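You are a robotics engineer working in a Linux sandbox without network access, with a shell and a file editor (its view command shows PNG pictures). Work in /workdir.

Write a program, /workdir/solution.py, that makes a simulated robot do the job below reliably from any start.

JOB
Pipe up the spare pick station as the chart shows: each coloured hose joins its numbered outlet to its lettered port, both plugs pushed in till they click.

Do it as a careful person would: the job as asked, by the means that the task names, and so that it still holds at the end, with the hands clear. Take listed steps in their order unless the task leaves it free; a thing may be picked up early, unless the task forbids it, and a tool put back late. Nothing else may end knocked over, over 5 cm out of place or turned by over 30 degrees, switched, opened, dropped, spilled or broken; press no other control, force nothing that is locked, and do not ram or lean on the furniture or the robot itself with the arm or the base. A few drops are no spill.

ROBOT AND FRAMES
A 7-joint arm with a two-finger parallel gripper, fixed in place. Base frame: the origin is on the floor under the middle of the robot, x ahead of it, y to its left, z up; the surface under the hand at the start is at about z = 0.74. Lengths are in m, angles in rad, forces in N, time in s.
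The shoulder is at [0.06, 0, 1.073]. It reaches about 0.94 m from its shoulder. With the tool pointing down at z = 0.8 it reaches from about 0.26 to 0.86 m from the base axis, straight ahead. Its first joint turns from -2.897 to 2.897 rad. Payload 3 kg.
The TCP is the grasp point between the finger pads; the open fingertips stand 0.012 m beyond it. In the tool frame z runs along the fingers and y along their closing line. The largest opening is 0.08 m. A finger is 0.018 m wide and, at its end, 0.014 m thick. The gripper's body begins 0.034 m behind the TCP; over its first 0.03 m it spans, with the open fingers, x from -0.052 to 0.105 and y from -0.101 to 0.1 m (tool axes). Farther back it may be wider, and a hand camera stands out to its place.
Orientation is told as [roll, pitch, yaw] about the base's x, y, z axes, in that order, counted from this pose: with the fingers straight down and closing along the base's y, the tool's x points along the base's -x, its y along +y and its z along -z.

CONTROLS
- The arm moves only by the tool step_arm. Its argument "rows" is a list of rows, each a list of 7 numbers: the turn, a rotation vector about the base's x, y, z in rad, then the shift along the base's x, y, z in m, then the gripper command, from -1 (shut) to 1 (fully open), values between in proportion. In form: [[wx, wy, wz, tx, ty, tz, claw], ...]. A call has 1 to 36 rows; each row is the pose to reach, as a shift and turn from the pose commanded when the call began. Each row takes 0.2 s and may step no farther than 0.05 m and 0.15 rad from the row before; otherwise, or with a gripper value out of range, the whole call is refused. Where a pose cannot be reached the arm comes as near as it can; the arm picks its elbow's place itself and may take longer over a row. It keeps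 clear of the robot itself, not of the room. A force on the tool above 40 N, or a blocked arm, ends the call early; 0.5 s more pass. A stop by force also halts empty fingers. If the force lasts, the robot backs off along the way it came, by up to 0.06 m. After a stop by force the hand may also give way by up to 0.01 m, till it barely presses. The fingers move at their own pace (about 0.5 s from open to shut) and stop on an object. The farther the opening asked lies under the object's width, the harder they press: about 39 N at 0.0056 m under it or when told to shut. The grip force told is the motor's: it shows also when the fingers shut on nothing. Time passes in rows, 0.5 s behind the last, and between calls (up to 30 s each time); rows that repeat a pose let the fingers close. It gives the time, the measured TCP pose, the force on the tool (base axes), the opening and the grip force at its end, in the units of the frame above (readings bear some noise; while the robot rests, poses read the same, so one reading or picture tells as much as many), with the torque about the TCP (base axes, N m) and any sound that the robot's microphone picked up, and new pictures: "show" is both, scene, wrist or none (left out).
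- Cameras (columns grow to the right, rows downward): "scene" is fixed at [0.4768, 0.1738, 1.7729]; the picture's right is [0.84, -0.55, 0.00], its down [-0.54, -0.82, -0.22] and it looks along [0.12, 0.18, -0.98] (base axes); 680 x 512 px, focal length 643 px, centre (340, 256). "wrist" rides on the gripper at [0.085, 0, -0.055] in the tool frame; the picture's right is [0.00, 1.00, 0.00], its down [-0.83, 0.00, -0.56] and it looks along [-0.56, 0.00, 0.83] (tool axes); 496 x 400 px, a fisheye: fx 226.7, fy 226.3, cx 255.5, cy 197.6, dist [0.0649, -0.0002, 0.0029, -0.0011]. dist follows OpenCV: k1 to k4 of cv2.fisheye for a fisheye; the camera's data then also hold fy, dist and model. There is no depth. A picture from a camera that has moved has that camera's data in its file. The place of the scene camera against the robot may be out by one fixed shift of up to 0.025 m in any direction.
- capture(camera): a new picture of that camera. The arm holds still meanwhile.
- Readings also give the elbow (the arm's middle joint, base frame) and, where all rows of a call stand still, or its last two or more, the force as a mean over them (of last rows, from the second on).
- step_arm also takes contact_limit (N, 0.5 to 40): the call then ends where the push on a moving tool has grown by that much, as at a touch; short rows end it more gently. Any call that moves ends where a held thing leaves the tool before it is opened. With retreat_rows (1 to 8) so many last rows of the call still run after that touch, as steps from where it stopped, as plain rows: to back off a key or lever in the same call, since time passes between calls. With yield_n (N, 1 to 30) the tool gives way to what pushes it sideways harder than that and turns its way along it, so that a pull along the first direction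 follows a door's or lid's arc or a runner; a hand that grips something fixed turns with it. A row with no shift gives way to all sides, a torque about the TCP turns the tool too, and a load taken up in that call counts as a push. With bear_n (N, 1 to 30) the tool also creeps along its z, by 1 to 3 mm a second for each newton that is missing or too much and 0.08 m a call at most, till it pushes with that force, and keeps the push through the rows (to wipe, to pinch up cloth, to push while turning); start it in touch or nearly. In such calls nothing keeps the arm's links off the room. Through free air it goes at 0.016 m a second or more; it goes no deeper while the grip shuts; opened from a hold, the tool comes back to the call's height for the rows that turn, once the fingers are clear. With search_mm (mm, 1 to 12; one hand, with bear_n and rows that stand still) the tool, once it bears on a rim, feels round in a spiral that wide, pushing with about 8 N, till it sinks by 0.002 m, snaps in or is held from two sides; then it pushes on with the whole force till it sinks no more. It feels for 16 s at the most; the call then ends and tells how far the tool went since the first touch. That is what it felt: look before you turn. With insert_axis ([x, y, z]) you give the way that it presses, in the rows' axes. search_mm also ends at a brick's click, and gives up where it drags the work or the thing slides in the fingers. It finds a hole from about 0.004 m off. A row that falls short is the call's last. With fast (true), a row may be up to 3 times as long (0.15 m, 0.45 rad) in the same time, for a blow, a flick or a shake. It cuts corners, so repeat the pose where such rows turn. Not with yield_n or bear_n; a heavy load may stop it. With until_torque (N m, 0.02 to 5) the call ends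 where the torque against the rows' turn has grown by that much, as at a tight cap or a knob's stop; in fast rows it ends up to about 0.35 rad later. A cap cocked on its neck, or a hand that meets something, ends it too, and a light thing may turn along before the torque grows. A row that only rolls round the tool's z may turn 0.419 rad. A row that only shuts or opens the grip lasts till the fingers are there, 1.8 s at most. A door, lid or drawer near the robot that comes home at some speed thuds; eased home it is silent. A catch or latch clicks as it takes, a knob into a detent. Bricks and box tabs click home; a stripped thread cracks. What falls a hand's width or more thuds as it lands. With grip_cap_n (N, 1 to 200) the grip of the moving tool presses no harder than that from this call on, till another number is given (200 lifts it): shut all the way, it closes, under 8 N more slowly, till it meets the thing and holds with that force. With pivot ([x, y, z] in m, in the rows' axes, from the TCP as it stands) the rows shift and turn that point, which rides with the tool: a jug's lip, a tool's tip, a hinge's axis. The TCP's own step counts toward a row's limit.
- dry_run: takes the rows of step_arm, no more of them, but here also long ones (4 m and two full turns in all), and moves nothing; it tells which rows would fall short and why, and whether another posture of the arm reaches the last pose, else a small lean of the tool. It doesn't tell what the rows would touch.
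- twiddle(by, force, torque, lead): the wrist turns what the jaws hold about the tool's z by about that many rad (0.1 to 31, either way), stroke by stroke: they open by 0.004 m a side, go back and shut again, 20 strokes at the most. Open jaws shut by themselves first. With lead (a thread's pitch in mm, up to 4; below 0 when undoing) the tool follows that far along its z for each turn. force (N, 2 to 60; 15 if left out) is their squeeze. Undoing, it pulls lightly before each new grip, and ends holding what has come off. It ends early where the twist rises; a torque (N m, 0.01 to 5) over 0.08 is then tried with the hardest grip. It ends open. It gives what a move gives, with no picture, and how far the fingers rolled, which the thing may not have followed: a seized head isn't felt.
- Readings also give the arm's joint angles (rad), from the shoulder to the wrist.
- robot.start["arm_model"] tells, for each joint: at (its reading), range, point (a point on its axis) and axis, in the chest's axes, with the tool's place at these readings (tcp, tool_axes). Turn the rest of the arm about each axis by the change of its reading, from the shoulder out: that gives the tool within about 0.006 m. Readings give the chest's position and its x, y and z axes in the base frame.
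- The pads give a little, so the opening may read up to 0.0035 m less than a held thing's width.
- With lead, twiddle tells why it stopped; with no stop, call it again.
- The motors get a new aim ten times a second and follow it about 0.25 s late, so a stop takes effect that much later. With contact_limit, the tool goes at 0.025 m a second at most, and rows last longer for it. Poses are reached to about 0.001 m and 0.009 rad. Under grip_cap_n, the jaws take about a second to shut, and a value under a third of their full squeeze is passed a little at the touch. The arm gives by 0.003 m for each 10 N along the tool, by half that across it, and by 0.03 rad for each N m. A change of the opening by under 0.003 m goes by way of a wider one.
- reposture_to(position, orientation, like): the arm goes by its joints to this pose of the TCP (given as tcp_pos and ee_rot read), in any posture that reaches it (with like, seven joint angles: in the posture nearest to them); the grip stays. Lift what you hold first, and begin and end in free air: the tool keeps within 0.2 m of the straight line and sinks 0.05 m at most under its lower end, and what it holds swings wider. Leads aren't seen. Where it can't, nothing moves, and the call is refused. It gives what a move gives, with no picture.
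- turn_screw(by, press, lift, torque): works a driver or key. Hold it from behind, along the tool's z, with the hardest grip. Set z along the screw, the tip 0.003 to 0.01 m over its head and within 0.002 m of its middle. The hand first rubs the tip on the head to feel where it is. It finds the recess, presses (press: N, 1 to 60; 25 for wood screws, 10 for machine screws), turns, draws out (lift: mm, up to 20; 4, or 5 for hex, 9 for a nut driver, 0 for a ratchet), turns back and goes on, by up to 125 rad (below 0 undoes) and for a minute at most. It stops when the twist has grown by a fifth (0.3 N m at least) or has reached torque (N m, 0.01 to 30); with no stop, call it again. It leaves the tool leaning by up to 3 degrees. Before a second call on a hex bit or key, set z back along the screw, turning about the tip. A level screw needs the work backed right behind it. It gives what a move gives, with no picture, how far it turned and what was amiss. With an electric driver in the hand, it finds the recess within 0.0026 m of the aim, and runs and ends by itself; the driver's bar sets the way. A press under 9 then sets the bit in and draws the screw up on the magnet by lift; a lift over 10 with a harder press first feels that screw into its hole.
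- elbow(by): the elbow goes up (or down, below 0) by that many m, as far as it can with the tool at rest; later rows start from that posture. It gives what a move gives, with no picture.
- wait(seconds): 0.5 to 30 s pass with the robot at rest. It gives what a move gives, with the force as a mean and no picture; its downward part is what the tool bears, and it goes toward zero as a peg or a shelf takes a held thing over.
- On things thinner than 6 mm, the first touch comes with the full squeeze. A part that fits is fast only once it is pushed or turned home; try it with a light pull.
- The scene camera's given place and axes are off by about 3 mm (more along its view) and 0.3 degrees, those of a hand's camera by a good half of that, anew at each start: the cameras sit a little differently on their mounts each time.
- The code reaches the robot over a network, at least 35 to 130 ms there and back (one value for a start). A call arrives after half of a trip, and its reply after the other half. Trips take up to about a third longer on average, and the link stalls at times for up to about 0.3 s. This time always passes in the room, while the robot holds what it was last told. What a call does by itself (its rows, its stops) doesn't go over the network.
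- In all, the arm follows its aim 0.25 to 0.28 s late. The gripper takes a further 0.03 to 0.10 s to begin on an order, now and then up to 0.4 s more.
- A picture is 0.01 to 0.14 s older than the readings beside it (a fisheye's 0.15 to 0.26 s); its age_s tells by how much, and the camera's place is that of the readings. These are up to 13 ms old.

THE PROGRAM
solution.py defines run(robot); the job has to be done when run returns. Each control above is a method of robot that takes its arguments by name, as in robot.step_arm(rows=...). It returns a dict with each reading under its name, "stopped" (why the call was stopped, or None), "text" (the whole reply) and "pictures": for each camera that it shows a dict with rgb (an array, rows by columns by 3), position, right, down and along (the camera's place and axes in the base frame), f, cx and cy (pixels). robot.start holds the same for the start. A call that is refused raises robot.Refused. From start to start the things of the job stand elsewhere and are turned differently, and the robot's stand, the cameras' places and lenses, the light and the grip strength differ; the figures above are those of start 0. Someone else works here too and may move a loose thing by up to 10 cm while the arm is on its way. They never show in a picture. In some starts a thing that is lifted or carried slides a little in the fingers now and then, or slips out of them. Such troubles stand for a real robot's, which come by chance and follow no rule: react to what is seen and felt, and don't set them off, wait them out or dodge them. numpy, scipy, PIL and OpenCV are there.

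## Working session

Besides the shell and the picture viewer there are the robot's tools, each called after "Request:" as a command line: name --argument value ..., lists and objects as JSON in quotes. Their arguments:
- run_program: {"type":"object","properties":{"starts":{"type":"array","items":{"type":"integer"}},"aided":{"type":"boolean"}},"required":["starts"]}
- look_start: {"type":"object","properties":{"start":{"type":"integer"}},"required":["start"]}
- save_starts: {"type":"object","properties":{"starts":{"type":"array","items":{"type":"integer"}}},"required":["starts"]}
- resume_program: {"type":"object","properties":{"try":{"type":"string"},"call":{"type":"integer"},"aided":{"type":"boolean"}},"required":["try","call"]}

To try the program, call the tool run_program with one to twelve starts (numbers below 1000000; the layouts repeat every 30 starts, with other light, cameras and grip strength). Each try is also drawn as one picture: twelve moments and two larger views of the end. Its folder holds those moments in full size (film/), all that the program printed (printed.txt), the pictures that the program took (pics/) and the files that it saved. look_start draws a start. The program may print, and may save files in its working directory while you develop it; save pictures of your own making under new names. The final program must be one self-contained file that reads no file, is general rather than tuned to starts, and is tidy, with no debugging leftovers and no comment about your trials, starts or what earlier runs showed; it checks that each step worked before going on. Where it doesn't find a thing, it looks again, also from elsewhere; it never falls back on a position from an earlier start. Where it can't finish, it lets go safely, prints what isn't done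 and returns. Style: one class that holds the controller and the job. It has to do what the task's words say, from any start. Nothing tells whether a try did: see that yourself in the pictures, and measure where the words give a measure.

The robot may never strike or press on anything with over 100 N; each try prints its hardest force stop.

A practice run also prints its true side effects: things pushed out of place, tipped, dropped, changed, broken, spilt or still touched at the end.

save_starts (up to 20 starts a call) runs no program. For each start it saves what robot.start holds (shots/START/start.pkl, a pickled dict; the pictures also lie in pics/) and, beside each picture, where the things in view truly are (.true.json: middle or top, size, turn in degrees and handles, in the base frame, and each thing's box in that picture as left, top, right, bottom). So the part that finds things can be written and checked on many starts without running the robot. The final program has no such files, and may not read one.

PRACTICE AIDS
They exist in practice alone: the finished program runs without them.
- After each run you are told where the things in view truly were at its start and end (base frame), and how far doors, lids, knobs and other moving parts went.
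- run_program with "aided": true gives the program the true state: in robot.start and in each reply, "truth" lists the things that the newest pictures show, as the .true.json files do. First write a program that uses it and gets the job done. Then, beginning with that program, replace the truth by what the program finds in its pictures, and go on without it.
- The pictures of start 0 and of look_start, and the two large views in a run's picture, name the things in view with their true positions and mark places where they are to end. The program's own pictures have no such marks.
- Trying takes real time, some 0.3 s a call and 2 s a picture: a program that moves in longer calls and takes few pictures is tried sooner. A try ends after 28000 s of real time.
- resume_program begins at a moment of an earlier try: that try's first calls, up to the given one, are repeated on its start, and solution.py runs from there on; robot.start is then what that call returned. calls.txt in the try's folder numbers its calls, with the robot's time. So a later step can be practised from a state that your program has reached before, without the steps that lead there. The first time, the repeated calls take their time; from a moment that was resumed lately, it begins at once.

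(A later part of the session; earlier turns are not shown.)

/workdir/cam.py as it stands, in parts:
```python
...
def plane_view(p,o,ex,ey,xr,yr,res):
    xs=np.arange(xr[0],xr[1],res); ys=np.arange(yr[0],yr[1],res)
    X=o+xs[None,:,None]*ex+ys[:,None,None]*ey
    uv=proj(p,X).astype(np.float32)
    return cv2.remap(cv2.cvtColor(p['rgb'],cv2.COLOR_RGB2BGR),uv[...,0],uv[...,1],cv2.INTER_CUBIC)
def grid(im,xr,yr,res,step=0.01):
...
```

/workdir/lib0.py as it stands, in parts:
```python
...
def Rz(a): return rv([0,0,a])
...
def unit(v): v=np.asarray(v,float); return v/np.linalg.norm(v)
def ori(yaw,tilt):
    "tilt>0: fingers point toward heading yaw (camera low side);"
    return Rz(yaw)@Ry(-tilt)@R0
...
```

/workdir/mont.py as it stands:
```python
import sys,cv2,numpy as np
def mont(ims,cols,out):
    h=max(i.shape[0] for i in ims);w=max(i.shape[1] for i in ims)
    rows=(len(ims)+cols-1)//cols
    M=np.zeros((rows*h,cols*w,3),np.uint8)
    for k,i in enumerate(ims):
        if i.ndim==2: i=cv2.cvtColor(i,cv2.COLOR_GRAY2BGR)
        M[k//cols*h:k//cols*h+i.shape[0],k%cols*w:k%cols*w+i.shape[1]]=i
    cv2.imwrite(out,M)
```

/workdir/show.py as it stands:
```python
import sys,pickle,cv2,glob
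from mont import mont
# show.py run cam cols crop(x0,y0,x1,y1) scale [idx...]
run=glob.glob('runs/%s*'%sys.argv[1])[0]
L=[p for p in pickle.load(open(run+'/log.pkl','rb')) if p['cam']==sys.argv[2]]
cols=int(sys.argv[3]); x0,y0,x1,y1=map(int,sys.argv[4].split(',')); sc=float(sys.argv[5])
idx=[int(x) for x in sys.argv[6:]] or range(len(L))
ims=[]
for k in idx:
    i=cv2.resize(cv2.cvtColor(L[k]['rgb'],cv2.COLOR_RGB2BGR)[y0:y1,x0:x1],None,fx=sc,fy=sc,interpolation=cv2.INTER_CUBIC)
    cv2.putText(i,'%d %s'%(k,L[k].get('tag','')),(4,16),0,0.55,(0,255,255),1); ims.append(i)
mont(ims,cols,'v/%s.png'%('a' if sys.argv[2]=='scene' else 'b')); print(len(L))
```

```bash
cd /workdir
python3 -c "
from mont import *
from cam import *
import json
from scipy.spatial.transform import Rotation as Rot
C=pickle.load(open('coarse.pkl','rb'))
P=Rot.from_rotvec([0,0,-np.pi/4]).as_matrix()
ims=[]
xr=(-0.55,0.6); yr=(-0.4,0.2); res=0.0016
for s in (2,6,13,14,15,18,26,28):
    d=pickle.load(open(f'shots/{s}/start.pkl','rb')); a=C[s][0]
    ims.append(grid(plane_view(d['pictures']['scene'],np.array([a[1],a[2],0.745]),P[:,0],-P[:,1],xr,yr,res),xr,yr,res,0.05))
mont(ims,2,'v/a.png')
for s in range(30):
    o=np.array([C[s][1][1],C[s][1][2],0]); T={}
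    for c in ['scene','wrist']:
        for t in json.load(open(f'shots/{s}/pics/000_{c}.true.json'))['things']:
            if 'hose' not in t['name'] or 'plug' in t['name']: T[(t['name'][:3],tuple(np.round(((t['centre']-o)@P)[:2],2)),t['yaw']+45)]=1
    print(s,'r=%.2f hd=%.0f'%(np.hypot(o[0]-.06,o[1]),np.degrees(np.arctan2(o[1],o[0]-.06))),' '.join(f'{k[0]}({k[1][0]:.2f},{k[1][1]:.2f}'+(',%d)'%k[2] if k[0]=='pip' else ')') for k in sorted(T)))
"
```

```text
0 r=0.61 hd=32 bla(-0.28,-0.08) bla(-0.15,0.18) blu(-0.24,0.13) blu(-0.20,-0.15) gre(-0.34,-0.07) gre(-0.34,0.21) red(0.30,0.16) red(0.34,-0.12) yel(0.15,0.19) yel(0.22,-0.09)
1 r=0.61 hd=37 bla(-0.26,0.24) bla(-0.25,-0.04) blu(-0.23,0.17) blu(-0.22,-0.11) gre(-0.33,-0.05) gre(-0.33,0.24) red(0.28,-0.13) red(0.34,0.15) yel(0.20,-0.13) yel(0.20,0.15)
2 r=0.46 hd=34 bla(-0.28,0.19) bla(-0.26,-0.09) blu(-0.23,-0.10) blu(-0.22,0.18) con(0.49,-0.09) gre(-0.33,-0.11) gre(-0.31,0.17) red(0.24,0.28) red(0.32,0.01) yel(0.19,0.18) yel(0.20,-0.10)
3 r=0.55 hd=36 bla(-0.26,-0.02) bla(-0.21,0.26) blu(-0.23,-0.11) blu(-0.21,0.17) gre(-0.31,0.04) gre(-0.27,0.32) red(0.27,0.19) red(0.30,-0.10) yel(0.21,0.19) yel(0.24,-0.09)
4 r=0.50 hd=40 bla(-0.22,-0.13) bla(-0.21,0.15) blu(-0.25,-0.04) blu(-0.23,0.25) gre(-0.34,-0.10) gre(-0.34,0.19) pip(0.07,0.36,-10) red(0.30,-0.08) red(0.34,0.20) yel(0.22,-0.10) yel(0.24,0.18)
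5 r=0.42 hd=25 bla(-0.32,-0.11) bla(-0.26,0.17) blu(-0.23,-0.07) blu(-0.18,0.21) con(0.48,-0.09) gre(-0.35,0.24) gre(-0.34,-0.05) red(0.16,0.19) red(0.28,-0.06) yel(0.20,-0.05) yel(0.28,0.21)
6 r=0.51 hd=30 bla(-0.29,-0.10) bla(-0.27,0.18) blu(-0.23,0.21) blu(-0.22,-0.08) fol(-0.62,0.07) gre(-0.33,-0.04) gre(-0.33,0.24) red(0.33,-0.12) red(0.34,0.16) yel(0.19,0.23) yel(0.24,-0.05)
7 r=0.49 hd=22 bla(-0.34,-0.09) bla(-0.28,0.18) blu(-0.23,0.18) blu(-0.20,-0.10) gre(-0.34,-0.01) gre(-0.27,0.26) red(0.29,0.17) red(0.35,-0.11) yel(0.16,0.19) yel(0.20,-0.09)
8 r=0.44 hd=20 bla(-0.28,-0.11) bla(-0.27,0.17) blu(-0.22,0.16) blu(-0.21,-0.12) gre(-0.34,-0.08) gre(-0.31,0.20) red(0.30,0.16) red(0.34,-0.12) yel(0.18,0.17) yel(0.19,-0.11)
9 r=0.42 hd=26 bla(-0.29,-0.03) bla(-0.29,0.25) blu(-0.22,-0.12) blu(-0.21,0.17) gre(-0.33,0.18) gre(-0.31,-0.11) red(0.27,0.20) red(0.34,-0.07) yel(0.20,-0.05) yel(0.22,0.23)
10 r=0.45 hd=40 bla(-0.28,0.18) bla(-0.27,-0.10) blu(-0.23,-0.10) blu(-0.20,0.19) gre(-0.34,0.21) gre(-0.31,-0.07) red(0.26,-0.08) red(0.32,0.20) yel(0.22,0.01) yel(0.22,0.29)
11 r=0.47 hd=28 bla(-0.29,0.25) bla(-0.28,-0.03) blu(-0.20,-0.09) blu(-0.14,0.18) gre(-0.32,-0.06) gre(-0.32,0.23) pip(-0.04,0.35,0) red(0.30,0.22) red(0.34,-0.06) yel(0.17,0.15) yel(0.26,-0.12)
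12 r=0.41 hd=33 bla(-0.28,0.18) bla(-0.26,-0.10) blu(-0.23,0.16) blu(-0.22,-0.12) gre(-0.32,0.25) gre(-0.29,-0.03) pip(0.02,0.36,1) red(0.25,-0.02) red(0.33,0.25) yel(0.19,0.21) yel(0.20,-0.08)
13 r=0.56 hd=31 bla(-0.33,0.24) bla(-0.26,-0.03) blu(-0.21,-0.04) blu(-0.21,0.24) gre(-0.32,-0.10) gre(-0.30,0.18) red(0.27,0.20) red(0.34,-0.07) yel(0.18,0.17) yel(0.27,-0.10)
14 r=0.56 hd=35 bla(-0.30,0.19) bla(-0.25,-0.09) blu(-0.22,-0.10) blu(-0.22,0.18) gre(-0.35,0.25) gre(-0.34,-0.03) red(0.26,-0.11) red(0.33,0.17) yel(0.18,0.19) yel(0.21,-0.09)
15 r=0.57 hd=31 bla(-0.30,-0.12) bla(-0.27,0.16) blu(-0.23,0.21) blu(-0.22,-0.07) con(0.48,-0.09) gre(-0.34,-0.07) gre(-0.33,0.21) red(0.29,-0.08) red(0.30,0.20) yel(0.19,0.15) yel(0.22,-0.13)
16 r=0.42 hd=26 bla(-0.25,-0.01) bla(-0.16,0.25) blu(-0.23,0.20) blu(-0.20,-0.08) gre(-0.32,-0.01) gre(-0.32,0.27) pip(0.11,0.36,-9) red(0.27,0.15) red(0.35,-0.12) yel(0.18,0.18) yel(0.21,-0.10)
17 r=0.42 hd=27 bla(-0.27,-0.11) bla(-0.26,0.17) blu(-0.22,-0.13) blu(-0.22,0.16) fol(-0.62,0.06) gre(-0.32,-0.11) gre(-0.31,0.17) red(0.28,-0.10) red(0.34,0.18) yel(0.20,-0.05) yel(0.25,0.23)
18 r=0.45 hd=40 bla(-0.27,0.17) bla(-0.24,-0.11) blu(-0.21,-0.13) blu(-0.19,0.16) con(0.48,-0.09) gre(-0.34,-0.04) gre(-0.34,0.25) red(0.24,0.27) red(0.28,-0.01) yel(0.19,0.18) yel(0.30,-0.08)
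19 r=0.42 hd=26 bla(-0.28,0.19) bla(-0.27,-0.09) blu(-0.25,0.24) blu(-0.22,-0.04) gre(-0.33,0.19) gre(-0.31,-0.10) red(0.30,0.18) red(0.33,-0.11) yel(0.16,0.19) yel(0.23,-0.08)
20 r=0.49 hd=22 bla(-0.28,0.16) bla(-0.26,-0.12) blu(-0.22,-0.10) blu(-0.22,0.18) gre(-0.34,-0.06) gre(-0.32,0.22) red(0.30,0.18) red(0.35,-0.10) yel(0.21,-0.07) yel(0.24,0.21)
21 r=0.52 hd=29 bla(-0.26,0.26) bla(-0.25,-0.02) blu(-0.20,0.18) blu(-0.19,-0.10) gre(-0.22,0.27) gre(-0.19,-0.01) red(0.26,-0.03) red(0.34,0.24) yel(0.18,0.18) yel(0.24,-0.10)
22 r=0.42 hd=26 bla(-0.27,-0.08) bla(-0.24,0.20) blu(-0.23,-0.10) blu(-0.20,0.18) gre(-0.33,0.25) gre(-0.30,-0.04) pip(-0.06,0.36,7) red(0.20,0.25) red(0.26,-0.03) yel(0.23,-0.09) yel(0.26,0.19)
23 r=0.46 hd=34 bla(-0.25,-0.03) bla(-0.25,0.25) blu(-0.21,-0.10) blu(-0.21,0.18) gre(-0.32,-0.09) gre(-0.31,0.19) pip(0.01,0.35,10) red(0.32,-0.10) red(0.34,0.18) yel(0.23,-0.04) yel(0.26,0.24)
24 r=0.41 hd=33 bla(-0.22,-0.10) bla(-0.16,0.17) blu(-0.25,0.28) blu(-0.21,-0.00) gre(-0.34,-0.09) gre(-0.32,0.20) red(0.31,-0.11) red(0.35,0.18) yel(0.20,-0.10) yel(0.20,0.18)
25 r=0.50 hd=40 bla(-0.29,0.21) bla(-0.26,-0.07) blu(-0.20,0.20) blu(-0.19,-0.09) gre(-0.32,-0.07) gre(-0.32,0.22) pip(-0.05,0.36,-2) red(0.23,0.27) red(0.31,-0.00) yel(0.20,-0.02) yel(0.27,0.25)
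26 r=0.55 hd=36 bla(-0.34,-0.10) bla(-0.28,0.17) blu(-0.24,-0.01) blu(-0.21,0.27) con(0.48,-0.09) gre(-0.35,0.02) gre(-0.25,0.29) red(0.27,0.20) red(0.29,-0.09) yel(0.19,0.20) yel(0.22,-0.08)
27 r=0.55 hd=36 bla(-0.32,0.26) bla(-0.25,-0.01) blu(-0.20,-0.10) blu(-0.17,0.18) fol(-0.63,0.07) gre(-0.32,0.17) gre(-0.30,-0.11) red(0.27,-0.07) red(0.32,0.21) yel(0.18,-0.12) yel(0.23,0.16)
28 r=0.51 hd=35 bla(-0.27,0.27) bla(-0.26,-0.01) blu(-0.22,0.19) blu(-0.21,-0.09) con(0.49,-0.09) gre(-0.32,-0.04) gre(-0.30,0.25) red(0.27,-0.06) red(0.32,0.21) yel(0.20,0.20) yel(0.21,-0.08)
29 r=0.55 hd=36 bla(-0.25,-0.03) bla(-0.22,0.25) blu(-0.20,0.16) blu(-0.19,-0.12) gre(-0.32,-0.10) gre(-0.31,0.19) red(0.17,0.16) red(0.29,-0.10) yel(0.19,-0.10) yel(0.22,0.18)
```

View /workdir/v/a.png

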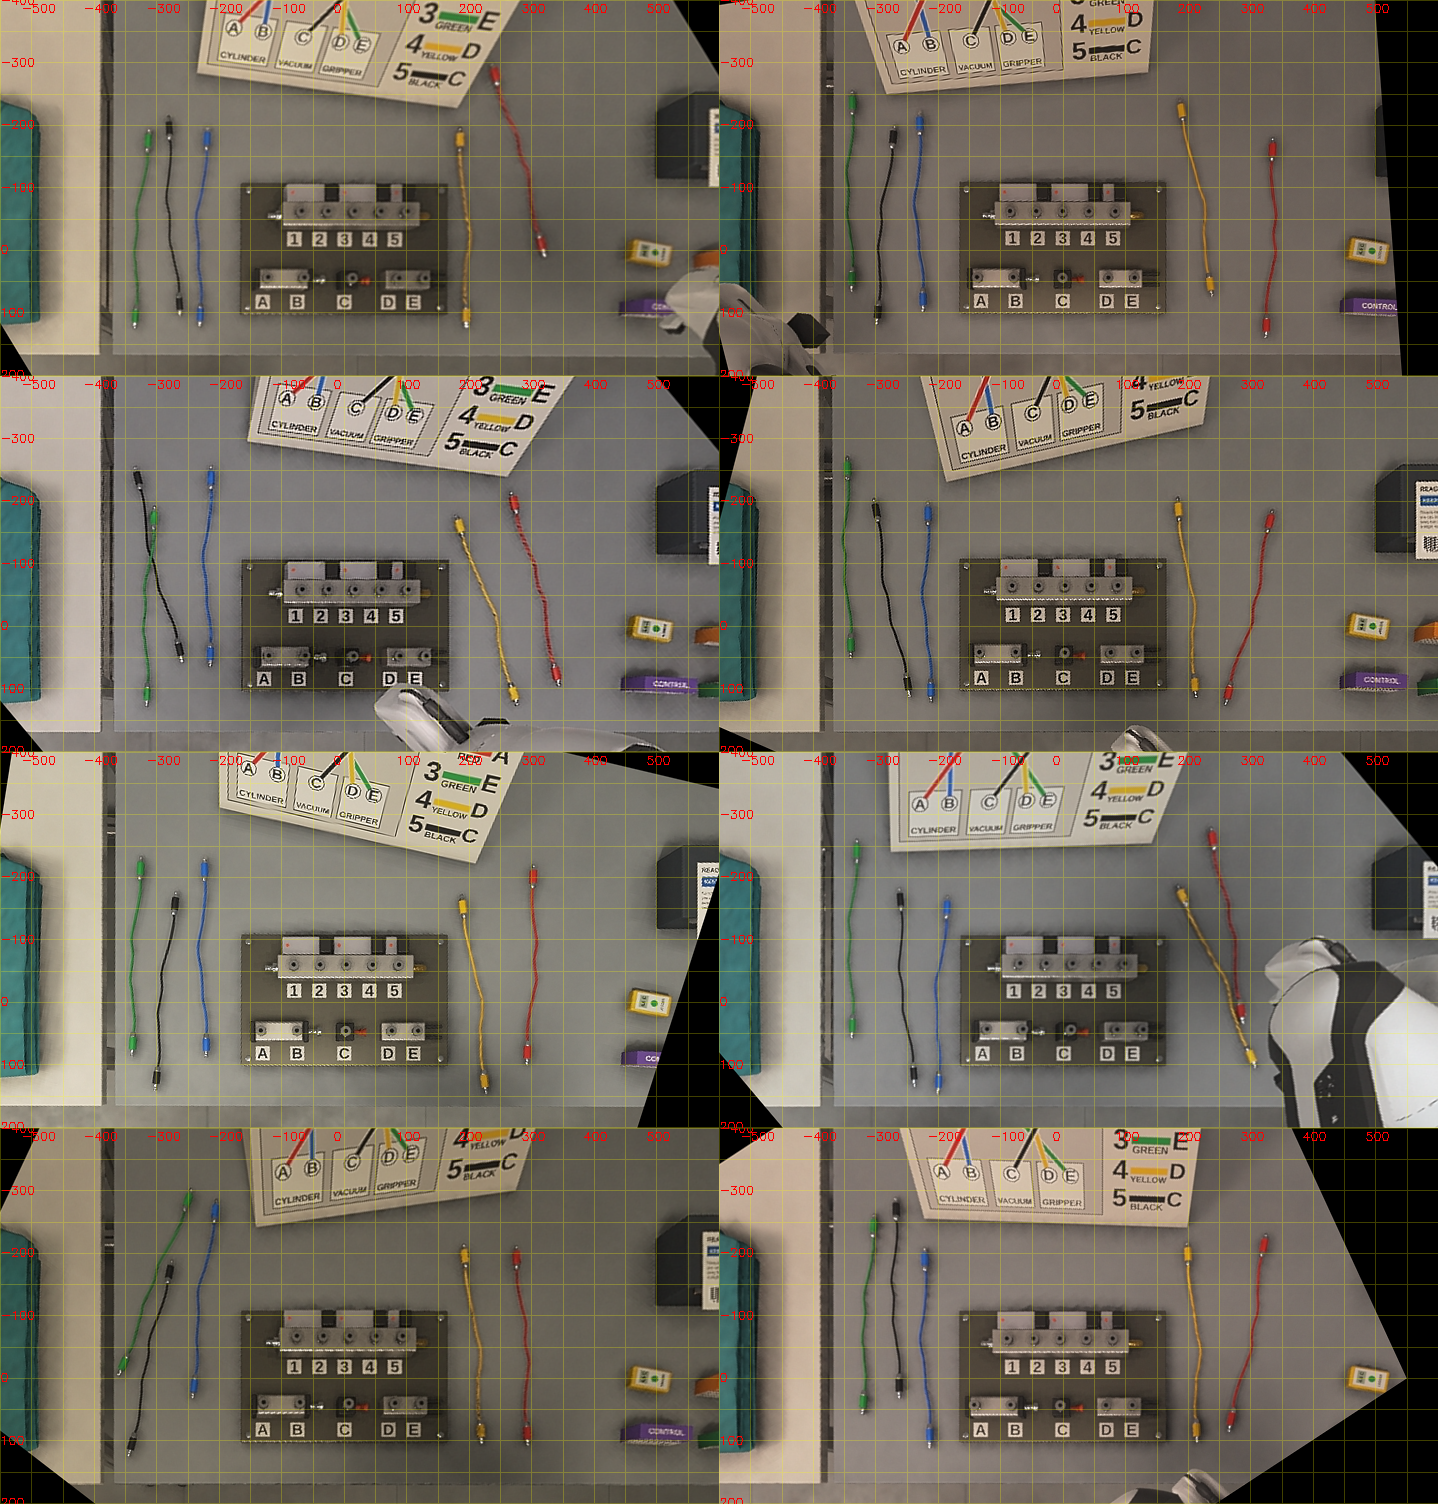

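```bash
cd /workdir
cat > kin.py <<'E'
import numpy as np,pickle
from lib0 import *
class Kin:
    def __init__(s,start):
        m=start['arm_model']; c=np.array(start['chest position'])
        s.at=np.array(m['at']); s.lim=np.array(m['range']); s.pt=np.array(m['point'])+c; s.ax=np.array([unit(a) for a in m['axis']])
        s.tcp=np.array(m['tcp'])+c; s.tR=Rot.from_matrix(np.array(m['tool_axes']).T).as_matrix()
    def fk(s,q):
        Rs=Rot.from_rotvec(s.ax*(q-s.at)[:,None]).as_matrix()
        R=np.eye(3); t=np.zeros(3); A=np.empty((7,3)); P=np.empty((7,3))
        for i in range(7):
            A[i]=R@s.ax[i]; P[i]=R@s.pt[i]+t
            t=t+R@(s.pt[i]-Rs[i]@s.pt[i]); R=R@Rs[i]
        p=R@s.tcp+t
        return p,R@s.tR,np.vstack([np.cross(A,p-P).T,A.T]),P
    def ik(s,p,R,q,margin=0.05,it=60):
        q=np.array(q,float); lo=s.lim[:,0]+margin; hi=s.lim[:,1]-margin; lo[3]=0.35
        for k in range(it):
            pp,RR,J,_=s.fk(q); e=np.r_[p-pp,0.3*Rot.from_matrix(R@RR.T).as_rotvec()]; J[3:]*=0.3
            if np.linalg.norm(e)<5e-4: return q
            free=np.ones(7,bool)
            for _ in range(3):
                Jf=J*free; dq=Jf.T@np.linalg.solve(Jf@Jf.T+1e-4*np.eye(6),e)
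                bad=((q<=lo)&(dq<0))|((q>=hi)&(dq>0))
                if not bad.any(): break
                free&=~bad
            q=np.clip(q+dq*min(1,0.4/(abs(dq).max()+1e-9)),lo,hi)
        return None
    def solve(s,p,R):
        hd=np.arctan2(p[1],p[0]-0.06); sols=[]
        for q3 in (0,0.7,-0.7):
            for q7 in (-2.6,-0.8,1.2):
                q=s.ik(p,R,[hd-q3*0.8,0.5,q3,1.8,0,0.9,q7],it=30)
                if q is not None: sols.append(q)
        return min(sols,key=lambda q:abs(q[2])+0.3*abs(q[4])) if sols else None
E
cat > ex1.py <<'E'
from kin import *
C=pickle.load(open('coarse.pkl','rb')); P=Rz(-np.pi/4)
K=Kin(pickle.load(open('shots/0/start.pkl','rb')))
def ch(q): return '.' if q is None else str(min(9,int(abs(q[2])/0.2)))
print('lean az (plate frame) 0..345 step 15; 0=right 90=back 180=left 270=front')
for s in (0,1,14,7,10,12,8):
    o=np.array([C[s][1][1],C[s][1][2],0]); line='%2d '%s
    for n,(u,v) in dict(o1=(-.08,.05),o3=(0,.05),o5=(.08,.05),A=(-.13,-.05),C=(0,-.05),E=(.11,-.05)).items():
        line+=n+' '
        for az in range(0,360,15):
            a=np.radians(az-45); R=ori(a+np.pi,np.radians(43)); p=o+P@[u,v,0.83]+0.009*np.array([np.cos(a),np.sin(a),0])
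            line+=ch(K.solve(p,R))+('|' if az%90==75 else '')
        line+=' '
    print(line)
print('pick: tip az')
for s in (0,1,14,7,10,12,8):
    o=np.array([C[s][1][1],C[s][1][2],0]); line='%2d '%s
    for n,(u,v) in dict(L=(-.27,.03),R=(.29,.0),Ln=(-.27,-.08),Lf=(-.27,.2),Rn=(.28,-.08),Rf=(.28,.2)).items():
        line+=n+' '
        for az in range(0,360,15):
            a=np.radians(az-45); R=ori(a+np.pi,-np.radians(46)); p=o+P@[u,v,0.78]
            line+=ch(K.solve(p,R))+('|' if az%90==75 else '')
        line+=' '
    print(line)
E
time python3 ex1.py
```

```text
lean az (plate frame) 0..345 step 15; 0=right 90=back 180=left 270=front
 0 o1 0000..|..0243|323400|101100| o3 000...|..1533|223300|021000| o5 00....|...432|222001|011000| A 000000|000014|445414|201000| C 000000|000144|454242|010000| E 000000|001433|444120|010000| 
 1 o1 00000.|..0143|322400|101100| o3 0000..|..0343|223400|011000| o5 000...|..5532|222000|011000| A 000000|000002|445524|302000| C 000000|000024|455333|021000| E 000000|000243|454130|120000| 
14 o1 000000|000024|335403|111100| o3 000000|000143|334402|001000| o5 000000|000343|334001|021000| A 000000|000001|455525|400000| C 000000|000014|555254|010000| E 000000|000144|553440|110000| 
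 7 o1 000000|000014|555254|030000| o3 000000|000144|553341|120000| o5 000000|001444|542420|110000| A 000000|000000|150056|401000| C 000000|000015|550550|001000| E 000000|001255|525410|000000| 
10 o1 000000|000001|455525|400000| o3 000000|000002|555255|202000| o5 000000|000024|554253|030000| A 000000|000000|013605|660100| C 000000|000000|133056|501000| E 000000|000002|551564|001000| 
12 o1 000000|000000|255245|500000| o3 000000|000002|555055|000000| o5 000000|000025|552552|000000| A 000000|000000|000009|870000| C 000000|000000|000056|000000| E 000000|000002|600660|100000| 
 8 o1 000000|000002|555055|000000| o3 000000|000025|552551|000000| o5 000000|000245|542430|200000| A 000000|000000|000056|700000| C 000000|000001|500560|100000| E 000000|000255|505500|000000| 
pick: tip az
 0 L 000000|012100|000000|...000| R 000100|00000.|......|...000| Ln 000100|031000|000000|000000| Lf ..0100|100000|......|......| Rn 003010|000000|0.....|.00000| Rf ......|......|......|......| 
 1 L 000000|220000|00000.|....00| R 000200|000000|......|...000| Ln 000100|121000|000001|000000| Lf ..0010|100000|......|......| Rn 003011|000000|000...|000000| Rf ..0001|0.....|......|......| 
14 L 000000|020100|000000|000000| R 003010|000000|0.....|.00000| Ln 000011|131000|000000|000000| Lf .00100|102000|00....|......| Rn 000010|000000|001000|000000| Rf 001001|000...|......|......| 
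 7 L 000111|131000|000000|000000| R 000210|000000|0.....|000000| Ln 000001|1.1100|000000|000000| Lf 000003|010000|00000.|...000| Rn 030100|000000|010000|000000| Rf 100100|0000..|......|.....0| 
10 L 000010|103000|000001|000000| R 000010|000000|011000|000000| Ln 000001|11.011|000000|000000| Lf 000000|210000|0000..|.....0| Rn 111400|200000|000000|000000| Rf 000200|000000|......|...000| 
12 L 000011|123100|000000|000000| R 001300|000000|010000|000001| Ln 000000|11.110|000000|000000| Lf 000000|010100|000000|000000| Rn 110410|000000|000000|000001| Rf 000200|000000|......|..0000| 
 8 L 000011|1.1100|000000|000000| R 030100|000000|000000|000000| Ln 000111|1.1100|000000|000000| Lf 000003|010000|000000|000000| Rn 012100|000000|100000|000010| Rf 000100|0000..|......|...001| 
real	0m41.281s
user	0m41.272s
sys	0m0.080s
```

```bash
cd /workdir; cat > core.py <<'E'
"""Pipes up the pick station: five hoses, each from its outlet to its port."""
import cv2
import numpy as np
from scipy.optimize import least_squares
from scipy.spatial.transform import Rotation

# The station in its own frame: u to the right, v toward the chart, z above the floor.
LABEL_Z = 0.7502
SOCKETS = {
    "1": (-0.080, 0.05, 0.7993), "2": (-0.040, 0.05, 0.7993), "3": (0.0, 0.05, 0.7993),
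    "4": (0.040, 0.05, 0.7993), "5": (0.080, 0.05, 0.7993),
    "A": (-0.130, -0.05, 0.7972), "B": (-0.075, -0.05, 0.7972), "C": (0.0, -0.05, 0.7911),
    "D": (0.070, -0.05, 0.7932), "E": (0.110, -0.05, 0.7932),
}
HOLES = np.array(list(SOCKETS.values()))
LABELS = np.array([(u, v - 0.033, LABEL_Z) for u, v, _ in HOLES])

UP = np.array([0.0, 0.0, 1.0])
TOOL_DOWN = np.diag([-1.0, 1.0, -1.0])
CAMERA_AT = np.array([0.085, 0.0, -0.055])
CAMERA_ALONG = np.array([-0.56, 0.0, 0.828])


def unit(v):
    v = np.asarray(v, float)
    return v / np.maximum(np.linalg.norm(v, axis=-1, keepdims=True), 1e-12)


def turn(vector):
    return Rotation.from_rotvec(vector).as_matrix()


def turn_between(first, second):
    return Rotation.from_matrix(second @ first.T).as_rotvec()


def heading(angle):
    return np.array([np.cos(angle), np.sin(angle), 0.0])


def tool_axes(yaw, tilt):
    """Fingers down, then tipped toward the heading yaw; the camera is on the side away from it."""
    return turn([0, 0, yaw]) @ turn([0, -tilt, 0]) @ TOOL_DOWN


def project(view, points):
    """Pixel places of points in the base frame; those behind the camera land outside the picture."""
    c = (np.asarray(points, float) - view["position"]) @ view["axes"].T
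    if view["dist"] is None:
        scale = 1.0 / np.maximum(c[..., 2], 1e-4)
    else:
        radius = np.maximum(np.hypot(c[..., 0], c[..., 1]), 1e-9)
        angle = np.minimum(np.arctan2(radius, c[..., 2]), 1.9)
        scale = angle * np.polyval([*view["dist"][::-1], 1.0], angle ** 2) / radius
    return c[..., :2] * scale[..., None] * view["focal"] + view["centre"]


def sample(view, points, image=None):
    """The picture's values at a grid of points."""
    pixels = project(view, points).astype(np.float32)
    source = view["rgb"] if image is None else image
    return cv2.remap(source, pixels[..., 0], pixels[..., 1], cv2.INTER_LINEAR)


def grid(origin, across, along, xs, ys):
    return origin + xs[None, :, None] * across + ys[:, None, None] * along


def peak(score):
    """Column and row of a score map's top, to a fraction of a cell; None if it lies on the rim."""
    j, i = np.unravel_index(score.argmax(), score.shape)
    if not (0 < i < score.shape[1] - 1 and 0 < j < score.shape[0] - 1):
        return None
    shift = [0.5 * (a - c) / min(a - 2 * b + c, -1e-9) for a, b, c in (score[j, i - 1:i + 2], score[j - 1:j + 2, i])]
    return np.array([i, j]) + shift


class PipeUp:
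    def __init__(self, robot):
        self.robot = robot
        self.now = robot.start
        self.aim = (self.position, self.axes)
        self.opening = 0.08
        self.mount_error = np.zeros(6)
        self.origin = None
        self.frame = None

    # ------------------------------------------------------------------ motion

    @property
    def position(self):
        return np.array(self.now["tcp_pos"], float)

    @property
    def axes(self):
        return Rotation.from_euler("xyz", self.now["ee_rot"]).as_matrix() @ TOOL_DOWN

    def send(self, poses, **options):
        """One call of step_arm through the given poses. Tells whether it ran to its end."""
        start, start_axes = self.aim
        claw = float(np.clip(self.opening / 0.04 - 1, -1, 1))
        rows = [[*map(float, turn_between(start_axes, axes)), *map(float, place - start), claw] for place, axes in poses]
        self.now = self.robot.step_arm(rows=rows, **options)
        self.aim = poses[-1]
        if self.now["stopped"]:
            self.aim = (self.position, self.axes)
        return not self.now["stopped"]

    def path(self, waypoints, step=0.045, swing=0.14):
        poses, (place, axes) = [], self.aim
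        for goal, goal_axes in waypoints:
            shift, rotation = goal - place, turn_between(axes, goal_axes)
            count = max(1, int(np.ceil(max(np.linalg.norm(shift) / step, np.linalg.norm(rotation) / swing))))
            poses += [(place + shift * k / count, turn(rotation * k / count) @ axes) for k in range(1, count + 1)]
            place, axes = goal, goal_axes
        return poses

    def follow(self, waypoints, step=0.045, swing=0.14, rest=0, **options):
        poses = self.path(waypoints, step, swing)
        poses += [poses[-1]] * rest
        return all(self.send(poses[k:k + 36], **options) for k in range(0, len(poses), 36))

    def go(self, place, axes=None, **options):
        return self.follow([(np.asarray(place, float), self.aim[1] if axes is None else axes)], **options)

    def set_opening(self, opening, rows=3, **options):
        self.opening = opening
        self.send([self.aim] * rows, **options)

    # ----------------------------------------------------------------- cameras

    def view_of(self, picture):
        axes = Rotation.from_matrix([picture["right"], picture["down"], picture["along"]]).as_matrix()
        fisheye = picture.get("model") == "fisheye"
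        view = {"rgb": np.asarray(picture["rgb"], np.float32), "given": (np.array(picture["position"], float), axes),
                "focal": np.array([picture["f"], picture.get("fy", picture["f"])], float),
                "centre": np.array([picture["cx"], picture["cy"]], float),
                "dist": np.array(picture["dist"], float) if fisheye else None,
                "tool": (self.position, self.axes), "width": self.now["gripper_width"]}
        return self.remount(view, self.mount_error if fisheye else np.zeros(6))

    @staticmethod
    def remount(view, error):
        place, axes = view["given"]
        return {**view, "position": place + axes.T @ error[:3], "axes": turn(error[3:]) @ axes}

    def look(self, camera="wrist"):
        return self.view_of(self.robot.capture(camera=camera)["pictures"][camera])

    def look_at(self, target, distance, yaw, tilt):
        axes = tool_axes(yaw, tilt)
        self.go(target - axes @ (CAMERA_ALONG * distance + CAMERA_AT), axes, rest=2)
        return self.look()

    # ----------------------------------------------------------------- station

    def to_base(self, points):
        return self.origin + np.asarray(points, float) @ self.frame.T

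    def to_station(self, points):
        return (np.asarray(points, float) - self.origin) @ self.frame

    @staticmethod
    def spot_station(view):
        """Where the pattern of ten white labels fits the picture best: score (0 to 1), x, y, yaw."""
        cell = 0.002
        xs, ys = np.arange(0.0, 1.0, cell), np.arange(-0.7, 0.8, cell)
        shade = np.log(sample(view, grid(UP * LABEL_Z, heading(0), heading(np.pi / 2), xs, ys)).min(2) + 12)
        radius = np.hypot(*np.mgrid[-9:10, -9:10]) * cell
        label, ground = (radius >= 0.006) & (radius <= 0.0105), (radius >= 0.0145) & (radius <= 0.018)
        kernel = (label / label.sum() - ground / ground.sum()).astype(np.float32)
        response = np.clip(cv2.filter2D(shade, -1, kernel) / 0.6, -0.5, 1.0)
        best = (-1.0, 0.0, 0.0, 0.0)
        for yaw in np.radians(np.arange(-179.0, 180.0, 2.0)):
            offsets = np.rint(LABELS @ turn([0, 0, yaw]).T / cell).astype(int)
            score = sum(np.roll(response, (-dy, -dx), (0, 1)) for dx, dy, _ in offsets) / len(offsets)
            j, i = np.unravel_index(score.argmax(), score.shape)
            best = max(best, (float(score[j, i]), xs[i], ys[j], yaw))
        return best

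    def sight_mark(self, view, mark, is_label, reach):
        """The pixel at which a label or a socket's hole near the station point mark is seen, or None."""
        cell = 0.0004
        half = 34 if is_label else 16
        y, x = np.mgrid[-half:half + 1, -half:half + 1] * cell
        if is_label:
            size = np.maximum(abs(x), abs(y))
            bright, dark = (size > 0.009) & (size <= 0.011), (size > 0.011) & (size < 0.013)
        else:
            size = np.hypot(x, y)
            bright, dark = (size > 0.0035) & (size < 0.0058), size < 0.003
        kernel = (bright / bright.sum() - dark / dark.sum()).astype(np.float32)
        margin = int(reach / cell)
        steps = np.arange(-half - margin, half + margin + 1) * cell
        centre = self.to_base(mark)
        patch = sample(view, grid(centre, self.frame[:, 0], self.frame[:, 1], steps, steps)).mean(2)
        score = cv2.matchTemplate(patch, kernel, cv2.TM_CCORR)
        top = peak(score)
        if top is None or patch.min() < 1 or score.max() < 0.25 * patch.mean():
            return None
        return project(view, centre + self.frame[:, :2] @ (top - margin) * cell)

    def fit_station(self, views):
        """Fits the station's place and the hand camera's mounting error to the labels and holes seen."""
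        marks = np.vstack([LABELS, HOLES])
        state = np.r_[self.origin, np.arctan2(self.frame[1, 0], self.frame[0, 0]), self.mount_error]
        for reach in (0.008, 0.004, 0.003):
            seen = []
            for view in views:
                mounted = self.remount(view, state[4:])
                pixels = {k: self.sight_mark(mounted, mark, k < len(LABELS), reach) for k, mark in enumerate(marks)}
                pixels = {k: pixel for k, pixel in pixels.items() if pixel is not None}
                if pixels:
                    seen.append((view, marks[list(pixels)], np.array(list(pixels.values()))))

            def misfit(x):
                errors = [project(self.remount(view, x[4:]), x[:3] + points @ turn([0, 0, x[3]]).T) - pixels
                          for view, points, pixels in seen]
                return np.concatenate([*map(np.ravel, errors), 0.3 * x[4:] / 0.003, [0.3 * x[2] / 0.001]])

            fit = least_squares(misfit, state, loss="cauchy", f_scale=0.4, x_scale=0.001)
            state = fit.x
            self.origin, self.frame = state[:3], turn([0, 0, state[3]])
        self.mount_error = state[4:]
        return int((np.linalg.norm(fit.fun[:-7].reshape(-1, 2), axis=1) < 0.8).sum())

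    def find_station(self):
        views = [self.view_of(picture) for picture in self.now["pictures"].values()]
        _, x, y, yaw = max(map(self.spot_station, views))
        self.origin, self.frame = np.array([x, y, 0.0]), turn([0, 0, yaw])
        ahead = np.arctan2(y, x - 0.06)
        first = self.look_at(self.to_base([0, 0, 0.77]), 0.28, ahead, -0.3)
        _, x, y, yaw = self.spot_station(first)
        self.origin, self.frame = np.array([x, y, 0.0]), turn([0, 0, yaw])
        views = [first]
        for u, distance, twist, tilt in ((0.05, 0.21, -1.2, -0.2), (0, 0.18, 0.0, 0.1), (0, 0.18, 0.8, -0.3), (0, 0.21, 2.0, 0.0)):
            views.append(self.look_at(self.to_base([u, 0, 0.77]), distance, ahead + twist, tilt))
        return self.fit_station(views)
E
cat > dev.py <<'E'
import sys,pickle,time,numpy as np
np.set_printoptions(precision=4,suppress=True,linewidth=200)
import core
from core import *
class Dev(PipeUp):
    def __init__(s,robot):
        s.log=[]; s.f=open('dev.txt','w'); s.tag=''; super().__init__(robot)
    def note(s,*a): print('%6.1f'%s.now['time_s'],*a,file=s.f,flush=True)
    def send(s,poses,**o):
        r=super().send(poses,**o)
        if s.now['stopped']: s.note('   STOP',s.now['stopped'][:110])
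        if 'sound' in s.now['text'] : s.note('   SOUND',[l for l in s.now['text'].split('\n') if 'sound' in l])
        return r
    def look(s,camera='wrist',tag=None):
        v=super().look(camera); s.log.append({**v,'rgb':v['rgb'].astype(np.uint8),'cam':camera,'tag':tag or s.tag,'t':s.now['time_s']}); return v
    def st(s,t=''):
        o=s.now; s.note(t,o['tcp_pos'],'err',(s.position-s.aim[0])*1000,turn_between(s.aim[1],s.axes).round(3),'F',o.get('mean force',o['ft_force']),'w',o['gripper_width'],o['grasp_force'],'q',np.round(o['joint angles'],2))
    def save(s): pickle.dump(s.log,open('log.pkl','wb'))
    def truth(s):
        s.robot.capture(camera='scene'); return s.robot.capture(camera='scene')['truth']
E
cat > solution.py <<'E'
import sys; sys.path.insert(0,'/workdir')
from dev import *
def run(robot):
    a=Dev(robot)
    try: job(a,robot)
    finally: a.save()
def job(a,robot):
    a.note(a.find_station(),a.origin,a.mount_error)
    T=robot.start['truth']
    pl=sorted([t for t in T if t['name']=='red hose plug'],key=lambda t:t['centre'][0])[0]
    c=np.array(pl['centre']); hd=np.radians(pl['yaw']+90); ax=-heading(hd)
    t=np.radians(46)
    R=tool_axes(hd,-t); p=c-ax*0.0085; p[2]=0.756
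    a.opening=0.03
    a.go(p+[0,0,0.06],R); a.go(p+[0,0,0.004],R,rest=1); a.st(); 
    a.go(p,R,rest=1); a.st(); a.look()
    a.set_opening(0); a.st('grip'); a.look()
    tip=a.axes.T@(c+ax*0.0195-a.position); axis=a.axes.T@ax; a.note('tip',tip,axis)
    phi=np.arctan2(axis[0],axis[2]); tip[1]=0
    a.go(p+[0,0,0.1]); 
    S=a.to_base(SOCKETS['E']); R=tool_axes(np.radians(285-45+180),phi)
    a.go(S+[0,0,0.05]-R@tip,R,step=0.03); a.st()
    a.go(S+[0,0,0.003]-R@tip,R,step=0.015,rest=1); a.st(); a.look(); a.look('scene')
    for k in range(3):
        e=S+[0,0,0.003]-(a.position+a.axes@tip); a.note('e',e*1000)
        a.go(a.aim[0]+e,rest=1); a.st()
    a.look()
    for k in range(20):
        a.go(a.aim[0]-[0,0,0.001],rest=2); a.st('depth %.1f'%((S-(a.position+a.axes@tip))[2]*1000))
        if k in (8,12): a.look()
        if a.now['mean force'][2]>25: break
    a.note(a.now['text'])
    a.look(); a.look('scene')
    for k in range(12):
        a.go(a.aim[0]+[0,0,0.001],rest=2); a.st('depth %.1f'%((S-(a.position+a.axes@tip))[2]*1000))
        if a.now['mean force'][2]<-10: break
    a.look()
    a.set_opening(0.022); a.go(a.aim[0]-a.axes[:,2]*0.05); a.look(); a.go(a.aim[0]+[0,0,0.15]); a.look('scene')
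E
sed -i "s/cv2.cvtColor(L\[k\]\['rgb'\]/cv2.cvtColor(L[k]['rgb'].astype('uint8')/" show.py
```

```text
(no output)
```

Request:
run_program --starts '[21]' --aided true

```text
start 21: the program ran to its end; ended at 71 s after 65 calls; force stops 0; side effects: none; picture: runs/007_start21/film.png
truly, at the start (base frame, m): blue air hose middle [0.396, 0.422, 0.743]; blue hose plug middle [0.498, 0.52, 0.746], turned -43.0 degrees; blue hose plug middle [0.302, 0.316, 0.746], turned -43.0 degrees; red air hose middle [0.794, 0.11, 0.743]; red hose plug middle [0.916, 0.182, 0.746], turned -62.0 degrees; red hose plug middle [0.667, 0.048, 0.746], turned -62.0 degrees; green air hose middle [0.453, 0.492, 0.744]; green hose plug middle [0.548, 0.597, 0.746], turned -41.0 degrees; green hose plug middle [0.373, 0.377, 0.746], turned -33.0 degrees; yellow air hose middle [0.688, 0.128, 0.743]; yellow hose plug middle [0.763, 0.248, 0.746], turned -34.0 degrees; yellow hose plug middle [0.606, 0.013, 0.746], turned -34.0 degrees; black air hose middle [0.412, 0.516, 0.743]; black hose plug middle [0.512, 0.617, 0.746], turned -43.0 degrees; black hose plug middle [0.319, 0.409, 0.746], turned -43.0 degrees
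truly, at the end (base frame, m): blue air hose middle [0.396, 0.422, 0.743]; blue hose plug middle [0.498, 0.52, 0.746], turned -43.0 degrees; blue hose plug middle [0.302, 0.316, 0.746], turned -43.0 degrees; red air hose middle [0.639, 0.182, 0.815]; red hose plug middle [0.753, 0.225, 0.75], turned -79.0 degrees; red hose plug middle [0.554, 0.144, 0.802], turned -8.0 degrees; green air hose middle [0.453, 0.492, 0.744]; green hose plug middle [0.548, 0.597, 0.746], turned -41.0 degrees; green hose plug middle [0.373, 0.377, 0.746], turned -33.0 degrees; yellow air hose middle [0.688, 0.128, 0.743]; yellow hose plug middle [0.763, 0.249, 0.746], turned -34.0 degrees; yellow hose plug middle [0.606, 0.013, 0.746], turned -34.0 degrees; black air hose middle [0.412, 0.516, 0.743]; black hose plug middle [0.512, 0.617, 0.746], turned -43.0 degrees; black hose plug middle [0.319, 0.409, 0.746], turned -43.0 degrees
```

```bash
cd /workdir; r=$(ls -d runs/* | tail -1); cut -c1-150 $r/dev.txt; python3 show.py ${r:5:3} scene 3 150,100,600,512 1.3; python3 show.py ${r:5:3} wrist 4 155,130,355,360 2 5 6 7 8 9 10 11 12
```

```text
  14.3 87 [0.511  0.257  0.0003] [ 0.0022 -0.      0.002   0.0006 -0.0048  0.0025]
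  19.7  [0.6738, 0.0518, 0.7598] err [-0.7051 -0.1905 -0.2   ] [-0.001  0.003 -0.004] F [0.0, -0.3, -0.3] w 0.0299 0.1 q [ 0.37  1.26 -0.39  0.93  0.0
  20.7  [0.6738, 0.0519, 0.7562] err [-0.7051 -0.0905  0.2   ] [-0.001  0.002 -0.004] F [-0.1, -0.1, -0.2] w 0.0299 0.0 q [ 0.37  1.27 -0.39  0.92  0.
  22.1 grip [0.6738, 0.0519, 0.7562] err [-0.7051 -0.0905  0.2   ] [-0.001  0.002 -0.004] F [0.05, 0.16, -0.17] w 0.0107 20.5 q [ 0.37  1.27 -0.39  0.
  22.1 tip [ 0.0116 -0.0004  0.0268] [ 0.6931 -0.0037  0.7208]
  26.2  [0.5489, 0.135, 0.8712] err [ 0.4927 -0.0588  0.3538] [0.    0.002 0.001] F [0.3, 0.1, -0.5] w 0.0107 20.1 q [ 0.11  0.2   0.1   2.45  1.69  0
  27.8  [0.5487, 0.1348, 0.8232] err [ 0.2927 -0.2588 -0.6462] [0.001 0.002 0.001] F [-0.3, 0.1, -0.5] w 0.0107 19.9 q [ 0.11  0.34  0.09  2.4   1.81 
  27.8 e [-0.2366  0.22    0.6441]
  28.9  [0.5484, 0.1357, 0.8244] err [ 0.2293  0.4212 -0.0903] [-0.     0.003  0.001] F [0.2, 0.2, -0.5] w 0.0107 20.1 q [ 0.11  0.34  0.09  2.4   1.8
  28.9 e [ 0.0908 -0.6327 -0.5356]
  30.0  [0.5487, 0.1347, 0.8237] err [ 0.4385  0.0539 -0.2547] [-0.     0.003  0.001] F [0.5, -0.1, -0.8] w 0.0107 19.8 q [ 0.11  0.34  0.09  2.4   1.
  30.0 e [-0.2092  0.3673  0.1644]
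  31.0  [0.5486, 0.1348, 0.8237] err [ 0.5476 -0.2133 -0.4191] [-0.     0.003  0.001] F [1.7, 0.0, -0.4] w 0.0107 19.6 q [ 0.11  0.34  0.09  2.4   1.8
  32.2 depth -1.7 [0.5487, 0.1349, 0.8226] err [ 0.6476 -0.1133 -0.5191] [-0.     0.003  0.001] F [0.31, -0.37, -0.43] w 0.0107 19.8 q [ 0.11  0.34  0
  33.4 depth -0.7 [0.5487, 0.1347, 0.8216] err [ 0.6476 -0.3133 -0.5191] [-0.     0.003  0.001] F [-0.07, 0.12, 0.08] w 0.0107 20.0 q [ 0.11  0.34  0.
  34.5 depth 0.2 [0.5488, 0.1348, 0.8207] err [ 0.7476 -0.2133 -0.4191] [-0.     0.003  0.001] F [0.13, -0.07, 0.09] w 0.0107 20.8 q [ 0.11  0.35  0.0
  35.7 depth 1.1 [0.549, 0.135, 0.8197] err [ 0.9476 -0.0133 -0.4191] [0.001 0.002 0.001] F [0.86, 0.44, 0.17] w 0.0106 19.8 q [ 0.11  0.35  0.09  2.3
  36.9 depth 1.9 [0.549, 0.135, 0.8189] err [ 0.9476 -0.0133 -0.2191] [0.001 0.002 0.001] F [0.7, 0.16, 0.68] w 0.0106 19.5 q [ 0.11  0.35  0.09  2.39
  38.0 depth 2.1 [0.5489, 0.135, 0.8187] err [ 0.8476 -0.0133  0.5809] [0.003 0.    0.001] F [2.9, 0.9, 2.07] w 0.0106 19.9 q [ 0.11  0.35  0.09  2.39
  39.2 depth 2.9 [0.549, 0.135, 0.8179] err [ 0.9476 -0.0133  0.7809] [ 0.004 -0.002 -0.   ] F [2.67, 0.9, 2.98] w 0.0106 19.5 q [ 0.11  0.36  0.09  2
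  40.3 depth 3.2 [0.549, 0.135, 0.8176] err [ 0.9476 -0.0133  1.4809] [ 0.004 -0.002 -0.   ] F [2.32, 0.6, 4.16] w 0.0106 20.0 q [ 0.11  0.36  0.09  2
  41.5 depth 4.5 [0.5488, 0.135, 0.8163] err [ 0.7476 -0.0133  1.1809] [ 0.004 -0.001  0.001] F [2.28, 1.57, 3.96] w 0.0106 20.3 q [ 0.11  0.36  0.09 
  42.7 depth 4.5 [0.5488, 0.1349, 0.8163] err [ 0.7476 -0.1133  2.1809] [ 0.004 -0.001  0.001] F [2.13, 1.06, 4.54] w 0.0106 20.2 q [ 0.11  0.36  0.09
  43.9 depth 5.2 [0.5488, 0.1348, 0.8156] err [ 0.7476 -0.2133  2.4809] [ 0.005 -0.001  0.001] F [1.99, 0.96, 5.84] w 0.0106 20.3 q [ 0.11  0.36  0.09
  45.0 depth 5.4 [0.5487, 0.1348, 0.8154] err [ 0.6476 -0.2133  3.2809] [ 0.005 -0.001  0.001] F [1.82, 0.9, 7.18] w 0.0106 20.0 q [ 0.11  0.36  0.09 
  46.2 depth 6.0 [0.5489, 0.135, 0.8148] err [ 0.8476 -0.0133  3.6809] [ 0.005 -0.001  0.001] F [1.0, 1.04, 9.03] w 0.0106 20.1 q [ 0.11  0.36  0.09  
  47.4 depth 6.8 [0.5487, 0.1349, 0.814] err [ 0.6476 -0.1133  3.8809] [ 0.006 -0.004  0.002] F [0.75, 1.33, 11.43] w 0.0106 19.3 q [ 0.11  0.37  0.09
  48.6 depth 7.0 [0.5487, 0.1348, 0.8138] err [ 0.6476 -0.2133  4.6809] [ 0.006 -0.004  0.002] F [0.55, 1.22, 12.71] w 0.0106 20.2 q [ 0.11  0.37  0.0
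  49.7 depth 7.6 [0.5488, 0.1348, 0.8132] err [ 0.7476 -0.2133  5.0809] [ 0.008 -0.005  0.002] F [0.09, 0.97, 14.78] w 0.0106 20.3 q [ 0.11  0.37  0.0
  50.9 depth 7.8 [0.5488, 0.1348, 0.813] err [ 0.7476 -0.2133  5.8809] [ 0.008 -0.005  0.002] F [0.03, 1.57, 15.57] w 0.0106 19.6 q [ 0.11  0.37  0.09
  52.1 depth 10.3 [0.5487, 0.1348, 0.8105] err [ 0.6476 -0.2133  4.3809] [ 0.006 -0.004  0.002] F [1.38, 1.22, 11.52] w 0.0106 19.8 q [ 0.11  0.38  0.
  53.2 depth 11.1 [0.5487, 0.1348, 0.8097] err [ 0.6476 -0.2133  4.5809] [ 0.006 -0.004  0.004] F [0.97, 1.52, 11.64] w 0.0106 20.3 q [ 0.11  0.38  0.
  54.4 depth 11.5 [0.5487, 0.1347, 0.8093] err [ 0.6476 -0.3133  5.1809] [ 0.007 -0.006  0.002] F [0.33, 1.45, 15.39] w 0.0106 19.7 q [ 0.11  0.38  0.
  54.4 time_s: 54.4
tcp_pos: [0.5487, 0.1347, 0.8093]
ee_rot: [-0.002, -0.775, 1.051]
ft_force: [0.2, 2.0, 15.8]
mean force: [0.33, 1.45, 15.39]
torque: [0.15, -0.13, -0.03]
gripper_width: 0.0106
grasp_force: 19.7
joint angles: [0.106, 0.38, 0.086, 2.381, 1.857, 0.56, -2.621]
elbow: [0.251, 0.0264, 1.3318]
joints allow a turn about the tool's z of: [4.712, -1.047]
chest position: [-0.0004, 0.0, 1.073]
chest axes: [[1.0, 0.0, 0.0003], [0.0, 1.0, 0.0], [-0.0003, 0.0, 1.0]]
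  55.6 depth 11.5 [0.5488, 0.1348, 0.8093] err [ 0.7476 -0.2133  4.1809] [ 0.007 -0.002  0.003] F [-1.01, 0.76, 12.41] w 0.0106 20.6 q [ 0.11  0.38  0
  56.8 depth 11.5 [0.5488, 0.1348, 0.8093] err [ 0.7476 -0.2133  3.1809] [ 0.006 -0.002  0.003] F [-0.18, 0.78, 9.26] w 0.0106 19.7 q [ 0.11  0.38  0.
  58.0 depth 11.5 [0.5488, 0.1348, 0.8093] err [ 0.7476 -0.2133  2.1809] [ 0.004 -0.001  0.001] F [0.32, 0.52, 6.09] w 0.0106 19.8 q [ 0.11  0.38  0.0
  59.1 depth 11.5 [0.5487, 0.1348, 0.8093] err [ 0.6476 -0.2133  1.1809] [ 0.005 -0.003  0.002] F [2.74, 1.39, 5.79] w 0.0106 19.9 q [ 0.11  0.38  0.0
  60.3 depth 11.5 [0.5487, 0.1348, 0.8093] err [ 0.6476 -0.2133  0.1809] [ 0.002 -0.001 -0.   ] F [4.08, 1.29, 1.44] w 0.0106 20.4 q [ 0.11  0.38  0.0
  61.4 depth 11.5 [0.5487, 0.1348, 0.8093] err [ 0.6476 -0.2133 -0.8191] [ 0.002 -0.001 -0.   ] F [4.09, 1.03, 0.8] w 0.0106 19.9 q [ 0.11  0.38  0.09
  62.6 depth 11.4 [0.5486, 0.1347, 0.8094] err [ 0.5476 -0.3133 -1.7191] [0.002 0.001 0.001] F [4.6, 0.9, -1.79] w 0.0106 20.3 q [ 0.11  0.38  0.09  2
  63.7 depth 11.5 [0.5486, 0.1347, 0.8094] err [ 0.5476 -0.3133 -2.7191] [-0.001  0.005 -0.001] F [3.9, 0.47, -6.23] w 0.0106 19.9 q [ 0.11  0.38  0.0
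  64.9 depth 11.5 [0.5486, 0.1348, 0.8094] err [ 0.5476 -0.2133 -3.7191] [-0.002  0.006 -0.001] F [3.95, 0.5, -8.4] w 0.0106 20.0 q [ 0.11  0.38  0.09
  66.0 depth 11.4 [0.5486, 0.1348, 0.8095] err [ 0.5476 -0.2133 -4.6191] [-0.004  0.007 -0.002] F [4.4, 0.61, -11.01] w 0.0106 19.2 q [ 0.11  0.38  0.
3
14
```

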